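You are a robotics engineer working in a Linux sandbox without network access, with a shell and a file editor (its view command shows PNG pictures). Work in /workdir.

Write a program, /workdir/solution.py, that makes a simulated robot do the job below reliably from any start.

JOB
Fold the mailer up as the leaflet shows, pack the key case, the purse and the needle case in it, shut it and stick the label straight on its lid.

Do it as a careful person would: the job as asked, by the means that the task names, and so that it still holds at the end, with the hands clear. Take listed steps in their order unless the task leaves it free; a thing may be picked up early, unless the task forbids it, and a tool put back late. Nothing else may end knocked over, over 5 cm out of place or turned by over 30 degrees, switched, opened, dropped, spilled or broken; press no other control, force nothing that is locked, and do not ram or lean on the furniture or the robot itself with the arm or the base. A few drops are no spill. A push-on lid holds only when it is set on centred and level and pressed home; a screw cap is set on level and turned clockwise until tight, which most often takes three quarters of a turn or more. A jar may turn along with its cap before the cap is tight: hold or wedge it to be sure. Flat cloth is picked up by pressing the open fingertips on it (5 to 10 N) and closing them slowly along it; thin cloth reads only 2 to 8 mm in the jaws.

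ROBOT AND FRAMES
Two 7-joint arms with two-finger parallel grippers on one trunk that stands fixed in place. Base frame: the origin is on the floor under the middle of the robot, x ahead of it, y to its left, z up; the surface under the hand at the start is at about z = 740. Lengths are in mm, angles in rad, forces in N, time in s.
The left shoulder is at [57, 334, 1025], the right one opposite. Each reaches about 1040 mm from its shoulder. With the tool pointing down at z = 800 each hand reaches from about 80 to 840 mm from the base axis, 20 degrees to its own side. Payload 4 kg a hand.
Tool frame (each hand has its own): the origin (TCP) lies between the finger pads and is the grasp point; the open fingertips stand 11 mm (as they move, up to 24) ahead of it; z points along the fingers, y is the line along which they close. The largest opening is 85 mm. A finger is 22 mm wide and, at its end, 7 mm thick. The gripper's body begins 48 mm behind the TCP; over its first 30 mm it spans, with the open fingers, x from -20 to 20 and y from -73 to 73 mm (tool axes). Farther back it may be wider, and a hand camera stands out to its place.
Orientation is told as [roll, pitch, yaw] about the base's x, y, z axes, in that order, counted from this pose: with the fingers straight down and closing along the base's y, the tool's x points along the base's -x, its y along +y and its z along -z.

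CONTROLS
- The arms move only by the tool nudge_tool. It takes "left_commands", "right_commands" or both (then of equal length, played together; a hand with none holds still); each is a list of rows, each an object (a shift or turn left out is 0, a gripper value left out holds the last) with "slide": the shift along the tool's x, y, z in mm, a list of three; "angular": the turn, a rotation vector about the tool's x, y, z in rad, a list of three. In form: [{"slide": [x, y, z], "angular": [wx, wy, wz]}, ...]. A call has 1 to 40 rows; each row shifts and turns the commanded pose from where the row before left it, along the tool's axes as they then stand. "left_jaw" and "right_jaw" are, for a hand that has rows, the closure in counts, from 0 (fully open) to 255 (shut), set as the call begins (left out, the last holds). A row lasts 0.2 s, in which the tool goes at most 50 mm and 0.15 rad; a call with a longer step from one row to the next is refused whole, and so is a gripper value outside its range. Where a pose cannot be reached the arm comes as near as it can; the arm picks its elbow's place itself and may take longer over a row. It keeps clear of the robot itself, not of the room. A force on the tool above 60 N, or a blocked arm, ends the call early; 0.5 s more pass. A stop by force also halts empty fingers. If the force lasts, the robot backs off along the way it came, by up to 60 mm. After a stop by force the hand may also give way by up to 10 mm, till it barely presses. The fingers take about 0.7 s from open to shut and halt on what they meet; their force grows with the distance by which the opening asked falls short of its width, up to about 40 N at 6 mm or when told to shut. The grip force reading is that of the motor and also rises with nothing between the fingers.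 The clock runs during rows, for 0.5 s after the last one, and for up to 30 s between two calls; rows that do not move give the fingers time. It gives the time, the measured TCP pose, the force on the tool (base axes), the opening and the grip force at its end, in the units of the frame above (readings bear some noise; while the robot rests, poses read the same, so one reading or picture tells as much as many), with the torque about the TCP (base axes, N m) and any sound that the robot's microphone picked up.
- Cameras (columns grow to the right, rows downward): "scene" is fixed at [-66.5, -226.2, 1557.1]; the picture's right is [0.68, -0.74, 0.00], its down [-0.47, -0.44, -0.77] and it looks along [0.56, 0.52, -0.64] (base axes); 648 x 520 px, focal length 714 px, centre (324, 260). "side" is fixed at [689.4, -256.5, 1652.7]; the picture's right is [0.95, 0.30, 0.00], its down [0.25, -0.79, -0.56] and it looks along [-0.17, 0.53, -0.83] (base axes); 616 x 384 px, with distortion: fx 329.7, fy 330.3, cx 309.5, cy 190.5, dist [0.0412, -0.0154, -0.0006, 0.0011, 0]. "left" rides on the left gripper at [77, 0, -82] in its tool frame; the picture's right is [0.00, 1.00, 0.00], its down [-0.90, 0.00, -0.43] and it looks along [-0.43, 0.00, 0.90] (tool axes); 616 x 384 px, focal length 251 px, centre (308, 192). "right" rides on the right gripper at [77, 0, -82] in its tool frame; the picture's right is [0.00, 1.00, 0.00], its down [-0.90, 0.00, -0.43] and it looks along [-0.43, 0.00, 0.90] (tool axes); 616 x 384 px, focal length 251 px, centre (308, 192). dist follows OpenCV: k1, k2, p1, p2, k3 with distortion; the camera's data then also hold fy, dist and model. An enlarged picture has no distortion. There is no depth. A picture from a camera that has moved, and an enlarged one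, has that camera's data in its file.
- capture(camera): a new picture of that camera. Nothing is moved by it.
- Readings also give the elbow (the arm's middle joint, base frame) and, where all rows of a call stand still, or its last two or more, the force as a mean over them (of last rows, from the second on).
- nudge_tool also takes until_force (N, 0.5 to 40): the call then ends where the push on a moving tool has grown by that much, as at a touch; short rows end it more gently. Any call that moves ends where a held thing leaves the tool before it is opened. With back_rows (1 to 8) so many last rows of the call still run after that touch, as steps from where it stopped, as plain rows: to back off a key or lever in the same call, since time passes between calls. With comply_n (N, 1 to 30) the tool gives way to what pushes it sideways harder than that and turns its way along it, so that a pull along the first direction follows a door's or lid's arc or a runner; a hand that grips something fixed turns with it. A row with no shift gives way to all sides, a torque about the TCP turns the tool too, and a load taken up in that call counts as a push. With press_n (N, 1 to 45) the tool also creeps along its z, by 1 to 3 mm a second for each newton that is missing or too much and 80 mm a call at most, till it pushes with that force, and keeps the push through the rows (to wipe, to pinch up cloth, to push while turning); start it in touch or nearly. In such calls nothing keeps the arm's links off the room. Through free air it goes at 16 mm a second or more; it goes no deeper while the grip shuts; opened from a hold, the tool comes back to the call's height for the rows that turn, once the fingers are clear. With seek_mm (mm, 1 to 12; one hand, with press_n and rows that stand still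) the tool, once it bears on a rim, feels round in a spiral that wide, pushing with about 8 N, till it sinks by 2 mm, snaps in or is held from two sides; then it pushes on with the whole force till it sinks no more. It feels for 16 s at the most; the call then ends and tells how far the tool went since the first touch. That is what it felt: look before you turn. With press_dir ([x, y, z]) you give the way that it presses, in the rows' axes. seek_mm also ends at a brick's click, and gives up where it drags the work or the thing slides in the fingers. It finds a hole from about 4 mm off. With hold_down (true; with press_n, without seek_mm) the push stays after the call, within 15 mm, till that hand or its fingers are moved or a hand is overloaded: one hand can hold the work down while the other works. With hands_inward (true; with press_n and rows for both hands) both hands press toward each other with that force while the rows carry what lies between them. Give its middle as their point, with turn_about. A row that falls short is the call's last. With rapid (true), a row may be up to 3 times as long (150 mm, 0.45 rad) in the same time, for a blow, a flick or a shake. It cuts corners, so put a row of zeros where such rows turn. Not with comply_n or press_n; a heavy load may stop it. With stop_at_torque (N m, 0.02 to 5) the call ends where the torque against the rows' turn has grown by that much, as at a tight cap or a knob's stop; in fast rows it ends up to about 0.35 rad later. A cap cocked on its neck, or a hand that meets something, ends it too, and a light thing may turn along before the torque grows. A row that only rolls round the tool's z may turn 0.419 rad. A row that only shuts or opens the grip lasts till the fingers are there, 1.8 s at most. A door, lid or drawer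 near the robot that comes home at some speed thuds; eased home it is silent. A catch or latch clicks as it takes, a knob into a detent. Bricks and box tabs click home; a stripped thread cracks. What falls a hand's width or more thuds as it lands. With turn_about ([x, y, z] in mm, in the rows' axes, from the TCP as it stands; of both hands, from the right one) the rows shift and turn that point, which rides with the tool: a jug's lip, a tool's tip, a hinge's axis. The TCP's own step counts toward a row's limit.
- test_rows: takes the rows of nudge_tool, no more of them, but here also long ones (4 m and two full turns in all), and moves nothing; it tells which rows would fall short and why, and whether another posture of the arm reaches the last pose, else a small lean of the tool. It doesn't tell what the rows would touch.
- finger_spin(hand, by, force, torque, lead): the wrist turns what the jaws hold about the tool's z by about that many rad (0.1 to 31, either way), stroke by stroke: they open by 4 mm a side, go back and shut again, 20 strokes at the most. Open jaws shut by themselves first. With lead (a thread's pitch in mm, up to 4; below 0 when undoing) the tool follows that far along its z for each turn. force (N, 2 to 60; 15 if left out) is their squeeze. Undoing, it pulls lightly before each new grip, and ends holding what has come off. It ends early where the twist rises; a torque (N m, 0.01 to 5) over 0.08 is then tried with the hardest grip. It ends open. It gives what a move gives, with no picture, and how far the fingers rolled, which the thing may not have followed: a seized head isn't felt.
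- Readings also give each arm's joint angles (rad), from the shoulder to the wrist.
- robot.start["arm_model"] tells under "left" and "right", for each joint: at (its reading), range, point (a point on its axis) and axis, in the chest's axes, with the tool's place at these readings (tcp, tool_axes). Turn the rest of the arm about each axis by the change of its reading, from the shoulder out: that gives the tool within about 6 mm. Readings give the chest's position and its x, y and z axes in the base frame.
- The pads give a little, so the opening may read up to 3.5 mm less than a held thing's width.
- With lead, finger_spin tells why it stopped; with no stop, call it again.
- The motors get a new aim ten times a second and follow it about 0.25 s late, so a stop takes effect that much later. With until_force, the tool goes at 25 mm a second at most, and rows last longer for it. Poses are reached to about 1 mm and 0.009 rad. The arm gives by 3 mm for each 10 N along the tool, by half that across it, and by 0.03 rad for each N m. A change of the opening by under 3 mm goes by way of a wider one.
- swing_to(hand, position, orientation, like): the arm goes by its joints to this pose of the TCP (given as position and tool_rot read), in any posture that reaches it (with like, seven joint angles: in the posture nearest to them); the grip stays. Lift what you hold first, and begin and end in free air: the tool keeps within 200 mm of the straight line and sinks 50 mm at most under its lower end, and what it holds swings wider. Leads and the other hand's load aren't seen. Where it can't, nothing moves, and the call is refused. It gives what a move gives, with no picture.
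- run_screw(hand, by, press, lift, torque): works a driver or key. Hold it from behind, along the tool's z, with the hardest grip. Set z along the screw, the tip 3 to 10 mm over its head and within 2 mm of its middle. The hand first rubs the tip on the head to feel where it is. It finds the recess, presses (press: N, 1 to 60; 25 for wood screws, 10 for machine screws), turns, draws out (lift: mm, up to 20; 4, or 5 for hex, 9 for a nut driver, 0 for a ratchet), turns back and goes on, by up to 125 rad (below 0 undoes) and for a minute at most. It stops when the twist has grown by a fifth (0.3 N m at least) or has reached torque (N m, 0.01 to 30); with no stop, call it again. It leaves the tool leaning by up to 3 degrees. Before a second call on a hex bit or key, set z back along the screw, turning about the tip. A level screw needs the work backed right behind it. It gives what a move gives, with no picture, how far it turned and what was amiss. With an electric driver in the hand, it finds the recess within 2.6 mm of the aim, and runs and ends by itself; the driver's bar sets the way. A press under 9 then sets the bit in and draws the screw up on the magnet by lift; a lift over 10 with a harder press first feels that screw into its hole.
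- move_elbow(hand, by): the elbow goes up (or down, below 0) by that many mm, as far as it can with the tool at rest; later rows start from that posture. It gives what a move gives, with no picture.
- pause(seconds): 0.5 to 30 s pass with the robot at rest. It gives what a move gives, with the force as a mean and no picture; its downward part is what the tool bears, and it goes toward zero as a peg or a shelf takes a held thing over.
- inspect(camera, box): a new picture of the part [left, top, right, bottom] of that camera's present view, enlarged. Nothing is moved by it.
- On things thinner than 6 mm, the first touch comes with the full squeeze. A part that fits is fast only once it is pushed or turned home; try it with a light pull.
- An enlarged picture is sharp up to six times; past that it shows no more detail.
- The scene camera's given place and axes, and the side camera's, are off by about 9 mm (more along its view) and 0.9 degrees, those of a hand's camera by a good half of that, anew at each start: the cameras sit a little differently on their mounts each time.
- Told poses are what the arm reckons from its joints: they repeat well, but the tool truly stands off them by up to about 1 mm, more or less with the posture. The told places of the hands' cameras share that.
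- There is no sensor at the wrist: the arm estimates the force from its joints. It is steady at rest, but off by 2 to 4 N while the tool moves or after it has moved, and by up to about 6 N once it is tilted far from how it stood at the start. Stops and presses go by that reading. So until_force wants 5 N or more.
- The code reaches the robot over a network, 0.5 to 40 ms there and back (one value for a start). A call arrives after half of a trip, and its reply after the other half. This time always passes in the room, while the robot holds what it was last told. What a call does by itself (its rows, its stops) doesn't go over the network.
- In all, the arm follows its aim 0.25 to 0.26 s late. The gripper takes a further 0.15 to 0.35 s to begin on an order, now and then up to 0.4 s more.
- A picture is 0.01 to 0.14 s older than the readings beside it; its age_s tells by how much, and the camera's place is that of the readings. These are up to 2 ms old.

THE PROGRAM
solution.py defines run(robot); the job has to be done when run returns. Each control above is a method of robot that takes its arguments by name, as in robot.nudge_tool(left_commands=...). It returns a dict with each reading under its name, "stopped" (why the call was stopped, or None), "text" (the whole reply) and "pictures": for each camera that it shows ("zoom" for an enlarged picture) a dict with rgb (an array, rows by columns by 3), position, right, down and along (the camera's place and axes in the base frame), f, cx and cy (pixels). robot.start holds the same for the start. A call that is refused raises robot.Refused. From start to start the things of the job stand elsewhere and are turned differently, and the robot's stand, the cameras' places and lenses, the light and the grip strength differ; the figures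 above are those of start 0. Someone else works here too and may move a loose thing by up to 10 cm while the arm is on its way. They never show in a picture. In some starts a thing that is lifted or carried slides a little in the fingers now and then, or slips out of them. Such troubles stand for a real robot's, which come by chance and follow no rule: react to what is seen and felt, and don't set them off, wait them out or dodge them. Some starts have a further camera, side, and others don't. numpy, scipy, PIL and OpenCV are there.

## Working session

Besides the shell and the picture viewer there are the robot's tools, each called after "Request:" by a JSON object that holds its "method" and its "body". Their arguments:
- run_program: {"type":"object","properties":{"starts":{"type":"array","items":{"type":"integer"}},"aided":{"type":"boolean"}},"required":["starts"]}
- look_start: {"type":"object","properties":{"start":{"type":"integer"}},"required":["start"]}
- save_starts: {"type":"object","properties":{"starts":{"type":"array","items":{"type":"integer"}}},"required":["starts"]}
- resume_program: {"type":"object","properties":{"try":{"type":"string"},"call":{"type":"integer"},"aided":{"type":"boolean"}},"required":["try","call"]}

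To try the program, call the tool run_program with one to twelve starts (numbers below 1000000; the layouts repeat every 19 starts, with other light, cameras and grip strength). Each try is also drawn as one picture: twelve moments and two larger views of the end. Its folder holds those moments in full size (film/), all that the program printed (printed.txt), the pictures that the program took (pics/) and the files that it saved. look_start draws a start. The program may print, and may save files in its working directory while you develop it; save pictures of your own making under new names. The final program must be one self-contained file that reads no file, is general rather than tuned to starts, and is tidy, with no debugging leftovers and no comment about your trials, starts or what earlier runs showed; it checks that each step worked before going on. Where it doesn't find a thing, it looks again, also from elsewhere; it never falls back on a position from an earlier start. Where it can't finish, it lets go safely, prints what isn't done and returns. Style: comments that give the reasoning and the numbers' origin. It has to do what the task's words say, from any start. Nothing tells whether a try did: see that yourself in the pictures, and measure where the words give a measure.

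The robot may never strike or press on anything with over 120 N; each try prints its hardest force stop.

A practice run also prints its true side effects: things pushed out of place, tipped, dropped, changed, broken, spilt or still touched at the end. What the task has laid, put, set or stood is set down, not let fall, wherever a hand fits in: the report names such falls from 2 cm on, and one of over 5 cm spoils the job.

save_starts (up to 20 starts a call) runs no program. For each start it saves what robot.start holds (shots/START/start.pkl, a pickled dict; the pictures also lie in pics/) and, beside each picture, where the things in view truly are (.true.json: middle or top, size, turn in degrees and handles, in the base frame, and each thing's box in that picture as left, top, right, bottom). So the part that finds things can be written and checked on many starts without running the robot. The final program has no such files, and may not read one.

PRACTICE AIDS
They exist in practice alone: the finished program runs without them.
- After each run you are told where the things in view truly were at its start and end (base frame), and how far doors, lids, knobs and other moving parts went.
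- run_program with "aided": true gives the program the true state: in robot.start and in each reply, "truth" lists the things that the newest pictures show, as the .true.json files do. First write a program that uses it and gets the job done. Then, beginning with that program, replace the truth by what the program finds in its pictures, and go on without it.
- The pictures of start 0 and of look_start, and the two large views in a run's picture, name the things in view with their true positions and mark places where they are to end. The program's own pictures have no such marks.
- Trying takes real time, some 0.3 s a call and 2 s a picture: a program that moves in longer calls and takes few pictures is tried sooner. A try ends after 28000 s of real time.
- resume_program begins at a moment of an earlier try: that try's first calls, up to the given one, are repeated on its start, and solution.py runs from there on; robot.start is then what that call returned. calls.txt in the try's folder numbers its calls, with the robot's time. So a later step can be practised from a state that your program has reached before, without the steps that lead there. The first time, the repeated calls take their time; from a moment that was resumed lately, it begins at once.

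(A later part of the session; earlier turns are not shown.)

Request:
{"method": "run_program", "body": {"starts": [0,7,9,12,15,17], "aided": true}}

```text
start 0: the program ran to its end; ended at 412 s after 202 calls; force stops 0; side effects: none; picture: runs/063_start0/film.png
truly, at the start (base frame, mm): mailer middle [414.0, 255.0, 741.0], turned -94.0 degrees; key case middle [347.0, 651.0, 748.0], turned -139.0 degrees; mailer inside top [418.0, 254.0, 743.0], turned -94.0 degrees; purse middle [629.0, 473.0, 749.0], turned 101.0 degrees; needle case middle [630.0, 591.0, 748.0], turned -43.0 degrees; label middle [679.0, -31.0, 815.0], turned -53.0 degrees; mailer right inner wall middle [401.0, 47.0, 741.0], turned to 0.0 degrees (shut 90.0, open 0.0); mailer right wall top middle [403.0, 84.0, 741.0], turned to 0.0 degrees (shut 90.0, open 0.0); mailer right outer wall middle [405.0, 122.0, 741.0], turned to 0.0 degrees (shut 90.0, open 0.0); mailer right front ear middle [312.0, 138.0, 741.0], turned to -0.0 degrees (shut 90.0, open 0.0); mailer right back ear middle [501.0, 126.0, 741.0], turned to 0.0 degrees (shut 90.0, open 0.0); mailer left inner wall middle [427.0, 462.0, 741.0], turned to 0.0 degrees (shut 90.0, open 0.0); mailer left wall top middle [424.0, 425.0, 741.0], turned to 0.0 degrees (shut 90.0, open 0.0); mailer front wall middle [318.0, 261.0, 741.0], turned to 0.0 degrees (shut 90.0, open 0.0); mailer right lid wing middle [597.0, 130.0, 741.0], turned to 0.0 degrees (shut 90.0, open 0.0); mailer back wall middle [510.0, 249.0, 741.0], turned to -0.0 degrees (shut 90.0, open 0.0)
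truly, at the end (base frame, mm): mailer middle [456.0, 270.0, 741.0], turned -94.0 degrees; key case middle [347.0, 651.0, 748.0], turned -139.0 degrees; mailer inside top [460.0, 269.0, 743.0], turned -94.0 degrees; purse middle [514.0, 637.0, 749.0], turned 102.0 degrees; needle case middle [630.0, 591.0, 748.0], turned -43.0 degrees; label middle [679.0, -31.0, 815.0], turned -53.0 degrees; mailer tuck flap middle [531.0, 264.0, 960.0], turned to 8.6 degrees (shut 90.0, open 0.0); mailer left lid wing middle [538.0, 377.0, 870.0], turned to -1.2 degrees (shut 90.0, open 0.0); mailer lid middle [529.0, 264.0, 870.0], turned to 0.6 degrees (shut 90.0, open 0.0); mailer right lid wing middle [520.0, 152.0, 870.0], turned to 0.3 degrees (shut 90.0, open 0.0); mailer right inner wall middle [448.0, 161.0, 812.0], turned to 75.1 degrees (shut 90.0, open 0.0); mailer right wall top middle [445.0, 129.0, 799.0], turned to 37.3 degrees (shut 90.0, open 0.0); mailer right front ear middle [412.0, 177.0, 777.0], turned to 87.3 degrees (shut 90.0, open 0.0); mailer right back ear middle [486.0, 171.0, 777.0], turned to 87.8 degrees (shut 90.0, open 0.0); mailer left front ear middle [427.0, 369.0, 777.0], turned to 86.6 degrees (shut 90.0, open 0.0); mailer left back ear middle [501.0, 363.0, 777.0], turned to 86.6 degrees (shut 90.0, open 0.0)
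truly, parts that move: mailer right inner wall turns from 90 (shut) to 0 (open) degrees: 0 at the start, -0.1 to 136.6 on the way, 75.1 at the end; mailer right wall top turns from 90 (shut) to 0 (open) degrees: 0 at the start, -0.5 to 68.7 on the way, 37.3 at the end; mailer right outer wall turns from 90 (shut) to 0 (open) degrees: 0 at the start, -0.1 to 90.9 on the way, 51.3 at the end; mailer right front ear turns from 90 (shut) to 0 (open) degrees: -0 at the start, -16.9 to 149.7 on the way, 87.3 at the end; mailer right back ear turns from 90 (shut) to 0 (open) degrees: 0 at the start, -22.5 to 149.6 on the way, 87.8 at the end; mailer left inner wall turns from 90 (shut) to 0 (open) degrees: 0 at the start, -0.1 to 0 on the way, -0 at the end; mailer left wall top turns from 90 (shut) to 0 (open) degrees: 0 at the start, -0.1 to 0 on the way, 0 at the end; mailer front wall turns from 90 (shut) to 0 (open) degrees: 0 at the start, 0 to 142.6 on the way, 84.2 at the end
FAILED in side_walls the right wall did not lock

start 7: the program ran to its end; ended at 247 s after 142 calls; force stops 0; side effects: none; picture: runs/063_start7/film.png
truly, at the start (base frame, mm): mailer middle [446.0, 264.0, 741.0], turned 30.0 degrees; key case middle [495.0, 624.0, 748.0], turned -154.0 degrees; mailer inside top [444.0, 267.0, 743.0], turned 30.0 degrees; purse middle [650.0, 711.0, 749.0], turned 152.0 degrees; needle case middle [645.0, 597.0, 748.0], turned -52.0 degrees; label middle [583.0, -4.0, 815.0], turned -73.0 degrees; mailer left front ear middle [388.0, 120.0, 741.0], turned to -0.0 degrees (shut 90.0, open 0.0); mailer left wall top middle [298.0, 178.0, 741.0], turned to -0.0 degrees (shut 90.0, open 0.0); mailer left inner wall middle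 [266.0, 160.0, 741.0], turned to -0.0 degrees (shut 90.0, open 0.0); mailer left outer wall middle [331.0, 197.0, 741.0], turned to -0.0 degrees (shut 90.0, open 0.0); mailer front wall middle [494.0, 181.0, 741.0], turned to 0.0 degrees (shut 90.0, open 0.0); mailer right lid wing middle [449.0, 485.0, 741.0], turned to 0.0 degrees (shut 90.0, open 0.0); label feeder middle [618.0, 6.0, 777.0], turned -73.0 degrees; top frame middle [415.0, -205.0, 761.0], turned -90.0 degrees; leather gusset middle [593.0, -153.0, 805.0], turned -90.0 degrees; mailer tuck flap middle [306.0, 507.0, 741.0], turned to -0.0 degrees (shut 90.0, open 0.0)
truly, at the end (base frame, mm): mailer middle [432.0, 267.0, 741.0], turned 27.0 degrees; key case middle [501.0, 666.0, 748.0], turned -162.0 degrees; mailer inside top [431.0, 271.0, 743.0], turned 27.0 degrees; purse middle [650.0, 711.0, 749.0], turned 152.0 degrees; needle case middle [645.0, 597.0, 748.0], turned -52.0 degrees; label middle [583.0, -4.0, 815.0], turned -73.0 degrees; mailer back wall middle [388.0, 353.0, 741.0], turned to -0.0 degrees (shut 90.0, open 0.0); mailer front wall middle [476.0, 182.0, 742.0], turned to 0.1 degrees (shut 90.0, open 0.0); mailer left outer wall middle [314.0, 207.0, 742.0], turned to 0.0 degrees (shut 90.0, open 0.0); mailer right outer wall middle [551.0, 328.0, 742.0], turned to 0.0 degrees (shut 90.0, open 0.0); mailer left back ear middle [280.0, 296.0, 742.0], turned to 0.0 degrees (shut 90.0, open 0.0); mailer left front ear middle [367.0, 127.0, 742.0], turned to 0.0 degrees (shut 90.0, open 0.0); mailer right back ear middle [498.0, 408.0, 742.0], turned to 0.0 degrees (shut 90.0, open 0.0); mailer right front ear middle [585.0, 239.0, 742.0], turned to 0.0 degrees (shut 90.0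, open 0.0); mailer left wall top middle [280.0, 189.0, 742.0], turned to -0.0 degrees (shut 90.0, open 0.0); mailer right wall top middle [584.0, 346.0, 742.0], turned to -0.0 degrees (shut 90.0, open 0.0)
truly, parts that move: mailer left front ear turns from 90 (shut) to 0 (open) degrees: -0 at the start, -0 to -0 on the way, 0 at the end; mailer left wall top turns from 90 (shut) to 0 (open) degrees: -0 at the start, -0 to -0 on the way, -0 at the end; mailer left inner wall turns from 90 (shut) to 0 (open) degrees: -0 at the start, -0 to -0 on the way, -0 at the end; mailer left outer wall turns from 90 (shut) to 0 (open) degrees: -0 at the start, -0 to 0.1 on the way, 0 at the end; mailer front wall turns from 90 (shut) to 0 (open) degrees: 0 at the start, 0 to 0.1 on the way, 0.1 at the end; mailer right lid wing turns from 90 (shut) to 0 (open) degrees: 0 at the start, 0 to 0 on the way, 0 at the end; mailer tuck flap turns from 90 (shut) to 0 (open) degrees: -0 at the start, -0 to -0 on the way, -0 at the end; mailer lid turns from 90 (shut) to 0 (open) degrees: -0 at the start, -0 to -0 on the way, -0 at the end
FAILED in make_room the blank could not be brought to a clear place

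start 9: the program ran to its end; ended at 236 s after 145 calls; force stops 0; side effects: none; picture: runs/063_start9/film.png
truly, at the start (base frame, mm): mailer middle [527.0, 213.0, 741.0], turned -120.0 degrees; key case middle [479.0, 590.0, 748.0], turned 115.0 degrees; mailer inside top [530.0, 211.0, 743.0], turned -120.0 degrees; purse middle [714.0, 549.0, 749.0], turned -86.0 degrees; needle case middle [615.0, 547.0, 748.0], turned -40.0 degrees; label middle [695.0, -71.0, 815.0], turned -91.0 degrees; mailer right inner wall middle [422.0, 33.0, 741.0], turned to 0.0 degrees (shut 90.0, open 0.0); mailer right wall top middle [441.0, 65.0, 741.0], turned to 0.0 degrees (shut 90.0, open 0.0); mailer right outer wall middle [460.0, 98.0, 741.0], turned to 0.0 degrees (shut 90.0, open 0.0); mailer right front ear middle [383.0, 155.0, 741.0], turned to -0.0 degrees (shut 90.0, open 0.0); mailer right back ear middle [547.0, 59.0, 741.0], turned to 0.0 degrees (shut 90.0, open 0.0); mailer front wall middle [444.0, 261.0, 741.0], turned to 0.0 degrees (shut 90.0, open 0.0); mailer left front ear middle [507.0, 366.0, 741.0], turned to -0.0 degrees (shut 90.0, open 0.0); mailer right lid wing middle [635.0, 19.0, 741.0], turned to 0.0 degrees (shut 90.0, open 0.0); mailer back wall middle [610.0, 164.0, 741.0], turned to -0.0 degrees (shut 90.0, open 0.0); top frame middle [465.0, -255.0, 761.0], turned -90.0 degrees
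truly, at the end (base frame, mm): mailer middle [457.0, 257.0, 741.0], turned -110.0 degrees; key case middle [442.0, 633.0, 748.0], turned 116.0 degrees; mailer inside top [460.0, 255.0, 743.0], turned -110.0 degrees; purse middle [714.0, 549.0, 749.0], turned -86.0 degrees; needle case middle [615.0, 547.0, 748.0], turned -40.0 degrees; label middle [695.0, -71.0, 815.0], turned -91.0 degrees; mailer front wall middle [367.0, 290.0, 742.0], turned to 0.3 degrees (shut 90.0, open 0.0); mailer back wall middle [547.0, 223.0, 741.0], turned to -0.0 degrees (shut 90.0, open 0.0); mailer left outer wall middle [503.0, 381.0, 742.0], turned to 0.0 degrees (shut 90.0, open 0.0); mailer right outer wall middle [410.0, 132.0, 742.0], turned to 0.1 degrees (shut 90.0, open 0.0); mailer left front ear middle [411.0, 404.0, 742.0], turned to 0.4 degrees (shut 90.0, open 0.0); mailer right front ear middle [325.0, 175.0, 742.0], turned to 0.0 degrees (shut 90.0, open 0.0); mailer left back ear middle [588.0, 338.0, 742.0], turned to 0.4 degrees (shut 90.0, open 0.0); mailer right back ear middle [503.0, 109.0, 742.0], turned to 0.0 degrees (shut 90.0, open 0.0); mailer left wall top middle [516.0, 417.0, 742.0], turned to -0.0 degrees (shut 90.0, open 0.0); mailer right wall top middle [397.0, 96.0, 742.0], turned to -0.1 degrees (shut 90.0, open 0.0)
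truly, parts that move: mailer right inner wall turns from 90 (shut) to 0 (open) degrees: 0 at the start, 0 to 0 on the way, 0 at the end; mailer right wall top turns from 90 (shut) to 0 (open) degrees: 0 at the start, -0.2 to 0 on the way, -0.1 at the end; mailer right outer wall turns from 90 (shut) to 0 (open) degrees: 0 at the start, 0 to 0.6 on the way, 0.1 at the end; mailer right front ear turns from 90 (shut) to 0 (open) degrees: -0 at the start, -0 to 0.1 on the way, 0 at the end; mailer right back ear turns from 90 (shut) to 0 (open) degrees: 0 at the start, 0 to 0 on the way, 0 at the end; mailer front wall turns from 90 (shut) to 0 (open) degrees: 0 at the start, 0 to 0.4 on the way, 0.3 at the end; mailer left front ear turns from 90 (shut) to 0 (open) degrees: -0 at the start, -0 to 0.4 on the way, 0.4 at the end; mailer right lid wing turns from 90 (shut) to 0 (open) degrees: 0 at the start, 0 to 0 on the way, 0 at the end
FAILED in make_room the blank could not be brought to a clear place

start 12: the program ran to its end; ended at 476 s after 241 calls; force stops 0; side effects: none; picture: runs/063_start12/film.png
truly, at the start (base frame, mm): mailer middle [516.0, 251.0, 741.0], turned -89.0 degrees; key case middle [454.0, 633.0, 748.0], turned 70.0 degrees; mailer inside top [520.0, 251.0, 743.0], turned -89.0 degrees; purse middle [682.0, 603.0, 749.0], turned 159.0 degrees; needle case middle [645.0, 478.0, 748.0], turned 106.0 degrees; label middle [651.0, 0.0, 815.0], turned -75.0 degrees; mailer right front ear middle [425.0, 126.0, 741.0], turned to -0.0 degrees (shut 90.0, open 0.0); mailer left inner wall middle [511.0, 459.0, 741.0], turned to 0.0 degrees (shut 90.0, open 0.0); mailer right wall top middle [521.0, 80.0, 741.0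], turned to 0.0 degrees (shut 90.0, open 0.0); mailer right inner wall middle [521.0, 43.0, 741.0], turned to 0.0 degrees (shut 90.0, open 0.0); mailer right outer wall middle [520.0, 118.0, 741.0], turned to 0.0 degrees (shut 90.0, open 0.0); mailer left wall top middle [512.0, 421.0, 741.0], turned to 0.0 degrees (shut 90.0, open 0.0); mailer front wall middle [421.0, 248.0, 741.0], turned to 0.0 degrees (shut 90.0, open 0.0); mailer left outer wall middle [513.0, 384.0, 741.0], turned to 0.0 degrees (shut 90.0, open 0.0); mailer left front ear middle [419.0, 371.0, 741.0], turned to -0.0 degrees (shut 90.0, open 0.0); mailer left back ear middle [608.0, 375.0, 741.0], turned to 0.0 degrees (shut 90.0, open 0.0)
truly, at the end (base frame, mm): mailer middle [466.0, 314.0, 741.0], turned -92.0 degrees; key case middle [454.0, 633.0, 748.0], turned 70.0 degrees; mailer inside top [470.0, 314.0, 743.0], turned -92.0 degrees; purse middle [682.0, 603.0, 749.0], turned 159.0 degrees; needle case middle [561.0, 634.0, 748.0], turned 106.0 degrees; label middle [651.0, 0.0, 815.0], turned -75.0 degrees; mailer left lid wing middle [540.0, 425.0, 871.0], turned to 0.3 degrees (shut 90.0, open 0.0); mailer left inner wall middle [472.0, 522.0, 742.0], turned to 0.0 degrees (shut 90.0, open 0.0); mailer tuck flap middle [537.0, 312.0, 961.0], turned to 9.3 degrees (shut 90.0, open 0.0); mailer left wall top middle [471.0, 485.0, 742.0], turned to -0.1 degrees (shut 90.0, open 0.0); mailer left front ear middle [432.0, 412.0, 777.0], turned to 86.2 degrees (shut 90.0, open 0.0); mailer left back ear middle [505.0, 411.0, 777.0], turned to 83.8 degrees (shut 90.0, open 0.0); mailer left outer wall middle [470.0, 447.0, 742.0], turned to 0.0 degrees (shut 90.0, open 0.0); mailer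 lid middle [537.0, 312.0, 870.0], turned to 0.6 degrees (shut 90.0, open 0.0); mailer right lid wing middle [533.0, 199.0, 871.0], turned to 0.3 degrees (shut 90.0, open 0.0); mailer front wall middle [402.0, 316.0, 776.0], turned to 85.5 degrees (shut 90.0, open 0.0)
truly, parts that move: mailer right front ear turns from 90 (shut) to 0 (open) degrees: -0 at the start, -18.9 to 149 on the way, 89.5 at the end; mailer left inner wall turns from 90 (shut) to 0 (open) degrees: 0 at the start, 0 to 0 on the way, 0 at the end; mailer right wall top turns from 90 (shut) to 0 (open) degrees: 0 at the start, -0.7 to 94.2 on the way, 93.2 at the end; mailer right inner wall turns from 90 (shut) to 0 (open) degrees: 0 at the start, -0.1 to 138.4 on the way, 86.2 at the end; mailer right outer wall turns from 90 (shut) to 0 (open) degrees: 0 at the start, -0.1 to 90.4 on the way, 89.6 at the end; mailer left wall top turns from 90 (shut) to 0 (open) degrees: 0 at the start, -0.1 to 0 on the way, -0.1 at the end; mailer front wall turns from 90 (shut) to 0 (open) degrees: 0 at the start, 0 to 143.3 on the way, 85.5 at the end; mailer left outer wall turns from 90 (shut) to 0 (open) degrees: 0 at the start, 0 to 0.3 on the way, 0 at the end
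FAILED in side_walls it found no way there; nothing moved

start 15: the program ran to its end; ended at 202 s after 146 calls; force stops 0; side effects: none; picture: runs/063_start15/film.png
truly, at the start (base frame, mm): mailer middle [600.0, 301.0, 741.0], turned -117.0 degrees; key case middle [540.0, 553.0, 748.0], turned -113.0 degrees; mailer inside top [603.0, 300.0, 743.0], turned -117.0 degrees; purse middle [680.0, 652.0, 749.0], turned 77.0 degrees; needle case middle [791.0, 423.0, 748.0], turned -6.0 degrees; label middle [757.0, -6.0, 815.0], turned -103.0 degrees; mailer left front ear middle [570.0, 453.0, 741.0], turned to -0.0 degrees (shut 90.0, open 0.0); mailer left wall top middle [677.0, 454.0, 741.0], turned to 0.0 degrees (shut 90.0, open 0.0); mailer left inner wall middle [694.0, 487.0, 741.0], turned to 0.0 degrees (shut 90.0, open 0.0); mailer front wall middle [514.0, 344.0, 741.0], turned to 0.0 degrees (shut 90.0, open 0.0); mailer left outer wall middle [660.0, 420.0, 741.0], turned to 0.0 degrees (shut 90.0, open 0.0); mailer right inner wall middle [506.0, 116.0, 741.0], turned to 0.0 degrees (shut 90.0, open 0.0); mailer right wall top middle [523.0, 149.0, 741.0], turned to 0.0 degrees (shut 90.0, open 0.0); mailer right front ear middle [460.0, 235.0, 741.0], turned to -0.0 degrees (shut 90.0, open 0.0); mailer right outer wall middle [540.0, 183.0, 741.0], turned to 0.0 degrees (shut 90.0, open 0.0); mailer left back ear middle [740.0, 368.0, 741.0], turned to 0.0 degrees (shut 90.0, open 0.0)
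truly, at the end (base frame, mm): mailer middle [456.0, 272.0, 741.0], turned -100.0 degrees; key case middle [549.0, 649.0, 748.0], turned -113.0 degrees; mailer inside top [460.0, 271.0, 743.0], turned -100.0 degrees; purse middle [680.0, 652.0, 749.0], turned 77.0 degrees; needle case middle [791.0, 423.0, 748.0], turned -6.0 degrees; label middle [757.0, -6.0, 815.0], turned -103.0 degrees; mailer back wall middle [551.0, 256.0, 742.0], turned to 0.0 degrees (shut 90.0, open 0.0); mailer front wall middle [361.0, 288.0, 742.0], turned to 0.6 degrees (shut 90.0, open 0.0); mailer left outer wall middle [478.0, 403.0, 742.0], turned to 0.0 degrees (shut 90.0, open 0.0); mailer right outer wall middle [433.0, 141.0, 742.0], turned to 0.0 degrees (shut 90.0, open 0.0); mailer left back ear middle [570.0, 377.0, 742.0], turned to 0.6 degrees (shut 90.0, open 0.0); mailer right back ear middle [529.0, 135.0, 742.0], turned to 0.4 degrees (shut 90.0, open 0.0); mailer left front ear middle [383.0, 409.0, 742.0], turned to 0.6 degrees (shut 90.0, open 0.0); mailer right front ear middle [342.0, 167.0, 742.0], turned to 0.5 degrees (shut 90.0, open 0.0); mailer left wall top middle [485.0, 440.0, 742.0], turned to -0.0 degrees (shut 90.0, open 0.0); mailer right wall top middle [427.0, 103.0, 742.0], turned to -0.1 degrees (shut 90.0, open 0.0)
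truly, parts that move: mailer left front ear turns from 90 (shut) to 0 (open) degrees: -0 at the start, -0 to 0.7 on the way, 0.6 at the end; mailer left wall top turns from 90 (shut) to 0 (open) degrees: 0 at the start, 0 to 0 on the way, -0 at the end; mailer left inner wall turns from 90 (shut) to 0 (open) degrees: 0 at the start, 0 to 0 on the way, 0 at the end; mailer front wall turns from 90 (shut) to 0 (open) degrees: 0 at the start, 0 to 0.6 on the way, 0.6 at the end; mailer left outer wall turns from 90 (shut) to 0 (open) degrees: 0 at the start, 0 to 0.1 on the way, 0 at the end; mailer right inner wall turns from 90 (shut) to 0 (open) degrees: 0 at the start, 0 to 0 on the way, 0 at the end; mailer right wall top turns from 90 (shut) to 0 (open) degrees: 0 at the start, -0.1 to 0 on the way, -0.1 at the end; mailer right front ear turns from 90 (shut) to 0 (open) degrees: -0 at the start, -0 to 0.6 on the way, 0.5 at the end
FAILED in make_room the blank could not be brought to a clear place

start 17: the program ran to its end; ended at 236 s after 143 calls; force stops 0; side effects: none; picture: runs/063_start17/film.png
truly, at the start (base frame, mm): mailer middle [446.0, 377.0, 741.0], turned -64.0 degrees; key case middle [597.0, 661.0, 748.0], turned 165.0 degrees; mailer inside top [450.0, 378.0, 743.0], turned -64.0 degrees; purse middle [318.0, 679.0, 749.0], turned -95.0 degrees; needle case middle [421.0, 746.0, 748.0], turned 82.0 degrees; label middle [606.0, 61.0, 815.0], turned -65.0 degrees; mailer left back ear middle [477.0, 528.0, 741.0], turned to 0.0 degrees (shut 90.0, open 0.0); mailer left lid wing middle [568.0, 562.0, 741.0], turned to 0.0 degrees (shut 90.0, open 0.0); mailer left wall top middle [371.0, 530.0, 741.0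], turned to 0.0 degrees (shut 90.0, open 0.0); mailer left outer wall middle [388.0, 496.0, 741.0], turned to 0.0 degrees (shut 90.0, open 0.0); mailer left inner wall middle [354.0, 563.0, 741.0], turned to 0.0 degrees (shut 90.0, open 0.0); mailer back wall middle [533.0, 419.0, 741.0], turned to -0.0 degrees (shut 90.0, open 0.0); mailer lid middle [617.0, 461.0, 741.0], turned to -0.0 degrees (shut 90.0, open 0.0); leather gusset middle [543.0, -103.0, 805.0], turned -90.0 degrees; pocket wall middle [484.0, -155.0, 805.0], turned -90.0 degrees; mailer left front ear middle [307.0, 445.0, 741.0], turned to -0.0 degrees (shut 90.0, open 0.0)
truly, at the end (base frame, mm): mailer middle [441.0, 356.0, 741.0], turned -71.0 degrees; key case middle [597.0, 661.0, 748.0], turned 165.0 degrees; mailer inside top [445.0, 357.0, 743.0], turned -71.0 degrees; purse middle [318.0, 679.0, 749.0], turned -95.0 degrees; needle case middle [421.0, 746.0, 748.0], turned 82.0 degrees; label middle [606.0, 61.0, 815.0], turned -65.0 degrees; mailer front wall middle [351.0, 326.0, 742.0], turned to 0.2 degrees (shut 90.0, open 0.0); mailer back wall middle [533.0, 387.0, 742.0], turned to 0.0 degrees (shut 90.0, open 0.0); mailer right outer wall middle [484.0, 230.0, 742.0], turned to 0.1 degrees (shut 90.0, open 0.0); mailer left outer wall middle [399.0, 482.0, 742.0], turned to 0.1 degrees (shut 90.0, open 0.0); mailer right front ear middle [391.0, 210.0, 742.0], turned to 0.3 degrees (shut 90.0, open 0.0); mailer right back ear middle [570.0, 270.0, 742.0], turned to 0.4 degrees (shut 90.0, open 0.0); mailer left front ear middle [313.0, 442.0, 742.0], turned to 0.3 degrees (shut 90.0, open 0.0); mailer right wall top middle [496.0, 194.0, 742.0], turned to -0.1 degrees (shut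 90.0, open 0.0); mailer left back ear middle [492.0, 502.0, 742.0], turned to 0.4 degrees (shut 90.0, open 0.0); mailer left wall top middle [387.0, 518.0, 742.0], turned to -0.1 degrees (shut 90.0, open 0.0)
truly, parts that move: mailer left back ear turns from 90 (shut) to 0 (open) degrees: 0 at the start, 0 to 0.4 on the way, 0.4 at the end; mailer left lid wing turns from 90 (shut) to 0 (open) degrees: 0 at the start, 0 to 0 on the way, 0 at the end; mailer left wall top turns from 90 (shut) to 0 (open) degrees: 0 at the start, -0.1 to 0 on the way, -0.1 at the end; mailer left outer wall turns from 90 (shut) to 0 (open) degrees: 0 at the start, 0 to 0.2 on the way, 0.1 at the end; mailer left inner wall turns from 90 (shut) to 0 (open) degrees: 0 at the start, 0 to 0 on the way, 0 at the end; mailer back wall turns from 90 (shut) to 0 (open) degrees: -0 at the start, -0 to -0 on the way, 0 at the end; mailer lid turns from 90 (shut) to 0 (open) degrees: -0 at the start, -0 to -0 on the way, 0 at the end; mailer left front ear turns from 90 (shut) to 0 (open) degrees: -0 at the start, -0 to 0.3 on the way, 0.3 at the end
FAILED in make_room the blank could not be brought to a clear place
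```

```bash
cd /workdir; cat runs/063_start0/log.txt; cat runs/063_start12/log.txt; head -32 runs/063_start7/log.txt; head -24 runs/063_start15/log.txt
```

```text
== survey #0 t0 real 0
#10 t11 survey survey at [414 255] -94 err [0.3 0.2] -0.2 | 
#10 t11 survey key case true [347.0, 651.0, 748.0] -139.0 tilt 0 err [1. 1.] -1
#10 t11 survey purse true [629.0, 473.0, 749.0] 101.0 tilt 0 err [-5. -9.] -9
#10 t11 survey needle case true [630.0, 591.0, 748.0] -43.0 tilt 0 err [ -2. -11.] -5
#10 t11 survey label true [679.0, -31.0, 815.0] -53.0 tilt 0 err [-3.  3.] -1
edge 256.0 mounts [ 3.3 -5.3  6.5 -0.1  0.3  0.5] [-6.5 -0.5 -1.1  0.3  0.   0.3]
== make_room #10 t11 real 23
#14 t18 make_room blank at [414 255] -94 err [ 2.8 -0.2] -0.0 | 
#21 t31 picked w52.0 purse true [629.0, 473.0, 749.0] 101.0 tilt 0 err [ 1.5 -1. ] 1
#29 t43 make_room blank at [414 255] -94 err [ 2.8 -0. ] -0.0 | 
drag to [447. 261.] -94 B [500. 235.] C [600. 235.]
  #33 STOP stopped in row 3 (left hand): the held thing left the tool; the commanded pose is now the measured one
#38 t55 make_room blank at [439 259] -94 err [ 2.1 -0.3] 0.0 | 
drag to [447. 261.] -94 B [500. 235.] C [600. 235.]
  #42 STOP stopped in row 3 (left hand): the held thing left the tool; the commanded pose is now the measured one
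#47 t68 make_room blank at [445 261] -94 err [ 2.9 -0.2] 0.1 | 
== front_wall #47 t68 real 135
#53 t77 front_wall look at [446 263] -94 err [ 3.3 -0.5] -0.1 | 
  #54 limit left [0.07, 0.54, -0.1, 2.52, 0.59, 0.09, -0.68]
#60 t91 front_wall measure at [453 265] -94 err [ 2.8 -1.1] -0.1 front=9(9) | 
#67 t110 front_wall measure at [453 265] -94 err [ 3.2 -0.8] -0.1 front=84(84) lfe=-6(-5) rfe=-6(-5) | 
== back_wall #69 t113 real 273
#75 t122 raise_lid look at [452 266] -94 err [2.3 0.8] 0.0 | 
#83 t136 raise_lid measure at [452 266] -94 err [1.5 1.5] -0.1 flap=15(15) | 
#102 t187 raise_lid measure at [454 268] -95 err [ 1.4 -0.3] 0.3 back=49(53) lid=6(1) flap=0(9) | <<< BAD
#114 t216 back_wall measure at [453 268] -94 err [ 1.7 -0.2] -0.7 back=85(84) lid=1(1) flap=9(9) | rbe 0(-8) 
== ears #117 t220 real 644
#129 t254 ear_left_back measure at [454 269] -94 err [0.2 0.2] 0.2 lbe=84(87) back=80(80) | rbe 0(-8) 
#135 t271 ear_left_front measure at [455 270] -94 err [0.6 0.9] -0.0 lfe=72(87) front=82(80) | rbe 0(-8) <<< BAD
#149 t305 ear_right_back measure at [455 269] -94 err [-0.8  0.3] -0.4 rbe=85(88) back=79(79) | 
#155 t324 ear_right_front measure at [455 269] -94 err [-0.3 -0.7] -0.4 rfe=87(88) front=80(80) | 
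== side_walls #161 t336 real 936
#166 t346 side_wall_right look at [455 269] -94 err [-1.8 -0.4] -0.2 | 
#174 t362 side_wall_right measure at [456 270] -94 err [-1.8 -0.1] -0.3 ri=13(14) | 
#180 t376 side_wall_right measure at [456 270] -94 err [-1.7 -0.4] -0.1 ro=43(nan) ri=13(16) | 
FAILED #194 t401 side_walls the right wall did not lock ['side_walls:1405', 'f:1716', 'side_wall:1365', 'lock:1393']
{'front': 84.5, 'back': 84.8, 'lid': 0.6, 'flap': 8.8, 'lo': 0.1, 'lt': 0.0, 'li': -0.0, 'lfe': 86.6, 'lbe': 86.6, 'lw': -1.2, 'ro': 0.0, 'rt': 37.3, 'ri': 75.1, 'rfe': 87.3, 'rbe': 87.8, 'rw': 0.3}
  #199 STOP stopped in row 3 (left hand): the held thing left the tool; the commanded pose is now the measured one
== survey #0 t0 real 0
#10 t11 survey survey at [516 251] -89 err [-0.6  0.5] 0.0 | 
#10 t11 survey key case true [454.0, 633.0, 748.0] 70.0 tilt 0 err [-2.  3.] -4
#10 t11 survey purse true [682.0, 603.0, 749.0] 159.0 tilt 0 err [-2. -3.] -9
#10 t11 survey needle case true [645.0, 478.0, 748.0] 106.0 tilt 0 err [-5. -6.] -2
#10 t11 survey label true [651.0, 0.0, 815.0] -75.0 tilt 0 err [1. 0.] -3
edge 356.0 mounts [-2.3 -0.3  2.2 -0.2  0.1  0.2] [-0.4 -4.1  3.1  0.1  0.  -0.2]
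== make_room #10 t11 real 23
#14 t18 make_room blank at [516 251] -89 err [-1.3  0.1] 0.0 | 
#21 t29 picked w40.1 needle case true [645.0, 478.0, 748.0] 106.0 tilt 0 err [0.  0.5] 0
#29 t42 make_room blank at [516 251] -89 err [-1.   0.3] 0.0 | 
drag to [453. 309.] -90 B [510. 235.] C [600. 235.]
  #33 STOP stopped in row 3 (left hand): the held thing left the tool; the commanded pose is now the measured one
#38 t57 make_room blank at [468 286] -91 err [-0.8  0.3] 0.0 | 
drag to [453. 309.] -90 B [510. 235.] C [600. 235.]
  #42 STOP stopped in row 3 (left hand): the held thing left the tool; the commanded pose is now the measured one
#47 t70 make_room blank at [460 297] -92 err [-1.   0.2] 0.1 | 
drag to [453. 309.] -90 B [510. 235.] C [600. 235.]
  #51 STOP stopped in row 3 (left hand): the held thing left the tool; the commanded pose is now the measured one
#56 t83 make_room blank at [458 301] -92 err [-1.2  0.1] 0.1 | 
drag to [453. 309.] -90 B [510. 235.] C [600. 235.]
  #60 STOP stopped in row 3 (left hand): the held thing left the tool; the commanded pose is now the measured one
#65 t96 make_room blank at [457 302] -92 err [-0.9  0.2] 0.1 | 
drag to [453. 309.] -90 B [510. 235.] C [600. 235.]
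  #69 STOP stopped in row 3 (left hand): the held thing left the tool; the commanded pose is now the measured one
#74 t110 make_room blank at [456 303] -91 err [-0.9  0. ] 0.0 | 
== front_wall #74 t110 real 228
#80 t120 front_wall look at [458 305] -91 err [-1.5 -0.1] -0.4 | 
#87 t133 front_wall measure at [464 307] -92 err [-1.8  0.7] -0.4 front=11(10) | 
#94 t152 front_wall measure at [464 307] -92 err [-2.   1.4] 0.1 front=84(84) lfe=-8(-7) rfe=-7(-7) | 
== back_wall #96 t156 real 372
#102 t165 raise_lid look at [465 309] -92 err [-1.4  2.3] 0.3 | 
#110 t178 raise_lid measure at [465 310] -92 err [-1.8  3.1] -0.1 flap=18(16) | <<< BAD
#129 t229 raise_lid measure at [466 311] -92 err [-0.  -0.7] -0.1 back=52(54) lid=2(1) flap=8(10) | 
#141 t258 back_wall measure at [464 312] -92 err [-1.5 -0.9] 0.7 back=84(84) lid=2(1) flap=8(10) | rbe 0(-8) 
  #142 STOP stopped in row 2 (right hand): the held thing left the tool; the commanded pose is now the measured one
== ears #145 t264 real 708
#157 t298 ear_left_back measure at [465 313] -91 err [-0.9  0.1] 0.1 lbe=82(84) back=82(80) | rbe 0(-8) 
#163 t315 ear_left_front measure at [466 314] -92 err [-0.9 -0.1] 0.0 lfe=81(86) front=83(80) | rbe 0(-8) 
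#177 t351 ear_right_back measure at [465 313] -91 err [-0.3 -0.3] 0.0 rbe=88(88) back=80(79) | 
#183 t369 ear_right_front measure at [465 313] -91 err [-0.6  0.4] -0.1 rfe=89(88) front=81(80) | 
== side_walls #189 t382 real 983
#196 t401 side_wall_right look at [466 313] -91 err [-1.2  2.3] -0.5 | 
#204 t416 side_wall_right measure at [466 314] -91 err [-0.4  1.4] -0.1 ri=16(15) | 
#210 t430 side_wall_right measure at [466 314] -91 err [-0.4  1.2] 0.1 ro=40(nan) ri=18(17) | 
  #216 STOP stopped in row 4 (right hand): the held thing left the tool; the commanded pose is now the measured one
  #218 STOP stopped in row 3 (right hand): the held thing left the tool; the commanded pose is now the measured one
  #220 STOP stopped in row 4 (right hand): the held thing left the tool; the commanded pose is now the measured one
  #225 heard: click, click
  #234 REFUSED it found no way there; nothing moved
FAILED #234 t470 side_walls it found no way there; nothing moved ['side_walls:1408', 'park:1033', 'swing:215', 'call:1604', 'call:67', '_answer:53']
{'front': 85.5, 'back': 85.1, 'lid': 0.6, 'flap': 9.3, 'lo': 0.0, 'lt': -0.1, 'li': 0.0, 'lfe': 86.2, 'lbe': 83.8, 'lw': 0.3, 'ro': 0.0, 'rt': 1.3, 'ri': 17.4, 'rfe': 87.7, 'rbe': 88.4, 'rw': 0.3}
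== survey #0 t0 real 0
#10 t11 survey survey at [446 264] 30 err [ 1.6 -2.3] 0.4 | 
#10 t11 survey key case true [495.0, 624.0, 748.0] -154.0 tilt 0 err [-3.  0.] -4
#10 t11 survey purse true [650.0, 711.0, 749.0] 152.0 tilt 0 err [-6. -3.] -2
#10 t11 survey needle case true [645.0, 597.0, 748.0] -52.0 tilt 0 err [-9.  3.] -10
#10 t11 survey label true [583.0, -4.0, 815.0] -73.0 tilt 0 err [1. 0.] -5
edge 300.0 mounts [ 0.3 -4.1  0.7  0.4  0.   0.2] [-2.4  3.3  4.5  0.1 -0.3  0.1]
== make_room #10 t11 real 23
#14 t18 make_room blank at [446 264] 30 err [-0.9  0.8] 0.3 | 
#24 t33 picked w47.7 key case true [523.0, 705.0, 748.0] -162.0 tilt 0 err [-1.5  2.5] 0
#32 t43 make_room blank at [446 264] 30 err [-0.6  0.8] 0.4 | 
drag to [434.7 265.9] -9 B [510. 235.] C [600. 235.]
#40 t60 make_room blank at [445 264] 30 err [-0.9  0.8] 0.4 | 
drag to [433.1 266.3] -9 B [510. 235.] C [600. 235.]
#48 t75 make_room blank at [444 264] 30 err [-0.6  0.8] 0.3 | 
drag to [432.7 266.5] -9 B [510. 235.] C [600. 235.]
#56 t90 make_room blank at [442 265] 29 err [-0.8  0.9] 0.4 | 
drag to [431. 267.] -9 B [510. 235.] C [600. 235.]
#64 t105 make_room blank at [440 265] 29 err [-0.3  1. ] 0.2 | 
drag to [429.7 267.2] -10 B [510. 235.] C [600. 235.]
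#72 t120 make_room blank at [439 266] 29 err [-0.9  0.9] 0.3 | 
drag to [428.9 267.5] -10 B [510. 235.] C [600. 235.]
#80 t136 make_room blank at [438 266] 28 err [-0.7  0.5] 0.4 | 
drag to [428.1 267.6] -10 B [510. 235.] C [600. 235.]
#88 t151 make_room blank at [437 266] 28 err [-0.1  1. ] 0.2 | 
drag to [427.5 268.2] -10 B [510. 235.] C [600. 235.]
#96 t166 make_room blank at [437 266] 28 err [-0.4  1.1] 0.6 | 
drag to [427.  268.4] -10 B [510. 235.] C [600. 235.]
#104 t182 make_room blank at [436 267] 28 err [-0.3  1. ] 0.3 | 
drag to [426.5 268.5] -10 B [510. 235.] C [600. 235.]
  #108 STOP stopped in row 3 (left hand): the held thing left the tool; the commanded pose is now the measured one
#113 t198 make_room blank at [435 267] 28 err [-0.4  1.1] 0.4 | 
== survey #0 t0 real 0
#10 t11 survey survey at [600 301] -117 err [-0.9  0.3] -0.1 | 
#10 t11 survey key case true [540.0, 553.0, 748.0] -113.0 tilt 0 err [ 0. -5.] 7
#10 t11 survey purse true [680.0, 652.0, 749.0] 77.0 tilt 0 err [-4. -4.] 1
#10 t11 survey needle case true [791.0, 423.0, 748.0] -6.0 tilt 0 err [-7. -7.] 4
#10 t11 survey label true [757.0, -6.0, 815.0] -103.0 tilt 0 err [ 3. -2.] 1
edge 404.0 mounts [ 3.7  0.3 -0.4  0.5 -0.2  0.1] [-1.8  0.9 -4.3 -0.1 -0.1  0. ]
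== make_room #10 t11 real 22
#14 t17 make_room blank at [600 301] -117 err [-1.5  0.7] -0.2 | 
#21 t28 picked w47.9 key case true [540.0, 553.0, 748.0] -113.0 tilt 0 err [0.5 1.5] 1
#29 t38 make_room blank at [600 301] -117 err [-1.7  0.5] -0.2 | 
drag to [459. 273.] -94 B [510. 235.] C [600. 235.]
#37 t52 make_room blank at [481 285] -105 err [-1.8  1.1] -0.2 | 
drag to [459. 273.] -94 B [510. 235.] C [600. 235.]
  #41 STOP stopped in row 3 (left hand): the held thing left the tool; the commanded pose is now the measured one
#46 t64 make_room blank at [464 276] -102 err [-1.3  0.7] -0.2 | 
drag to [459. 273.] -94 B [510. 235.] C [600. 235.]
  #50 STOP stopped in row 3 (left hand): the held thing left the tool; the commanded pose is now the measured one
#55 t76 make_room blank at [459 274] -101 err [-1.1  0.7] -0.2 | 
drag to [459. 273.] -94 B [510. 235.] C [600. 235.]
  #59 STOP stopped in row 2 (left hand): the held thing left the tool; the commanded pose is now the measured one
#64 t88 make_room blank at [458 274] -101 err [-1.5  0.7] -0.1 | 
drag to [459. 273.] -94 B [510. 235.] C [600. 235.]
  #68 STOP stopped in row 3 (left hand): the held thing left the tool; the commanded pose is now the measured one
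```

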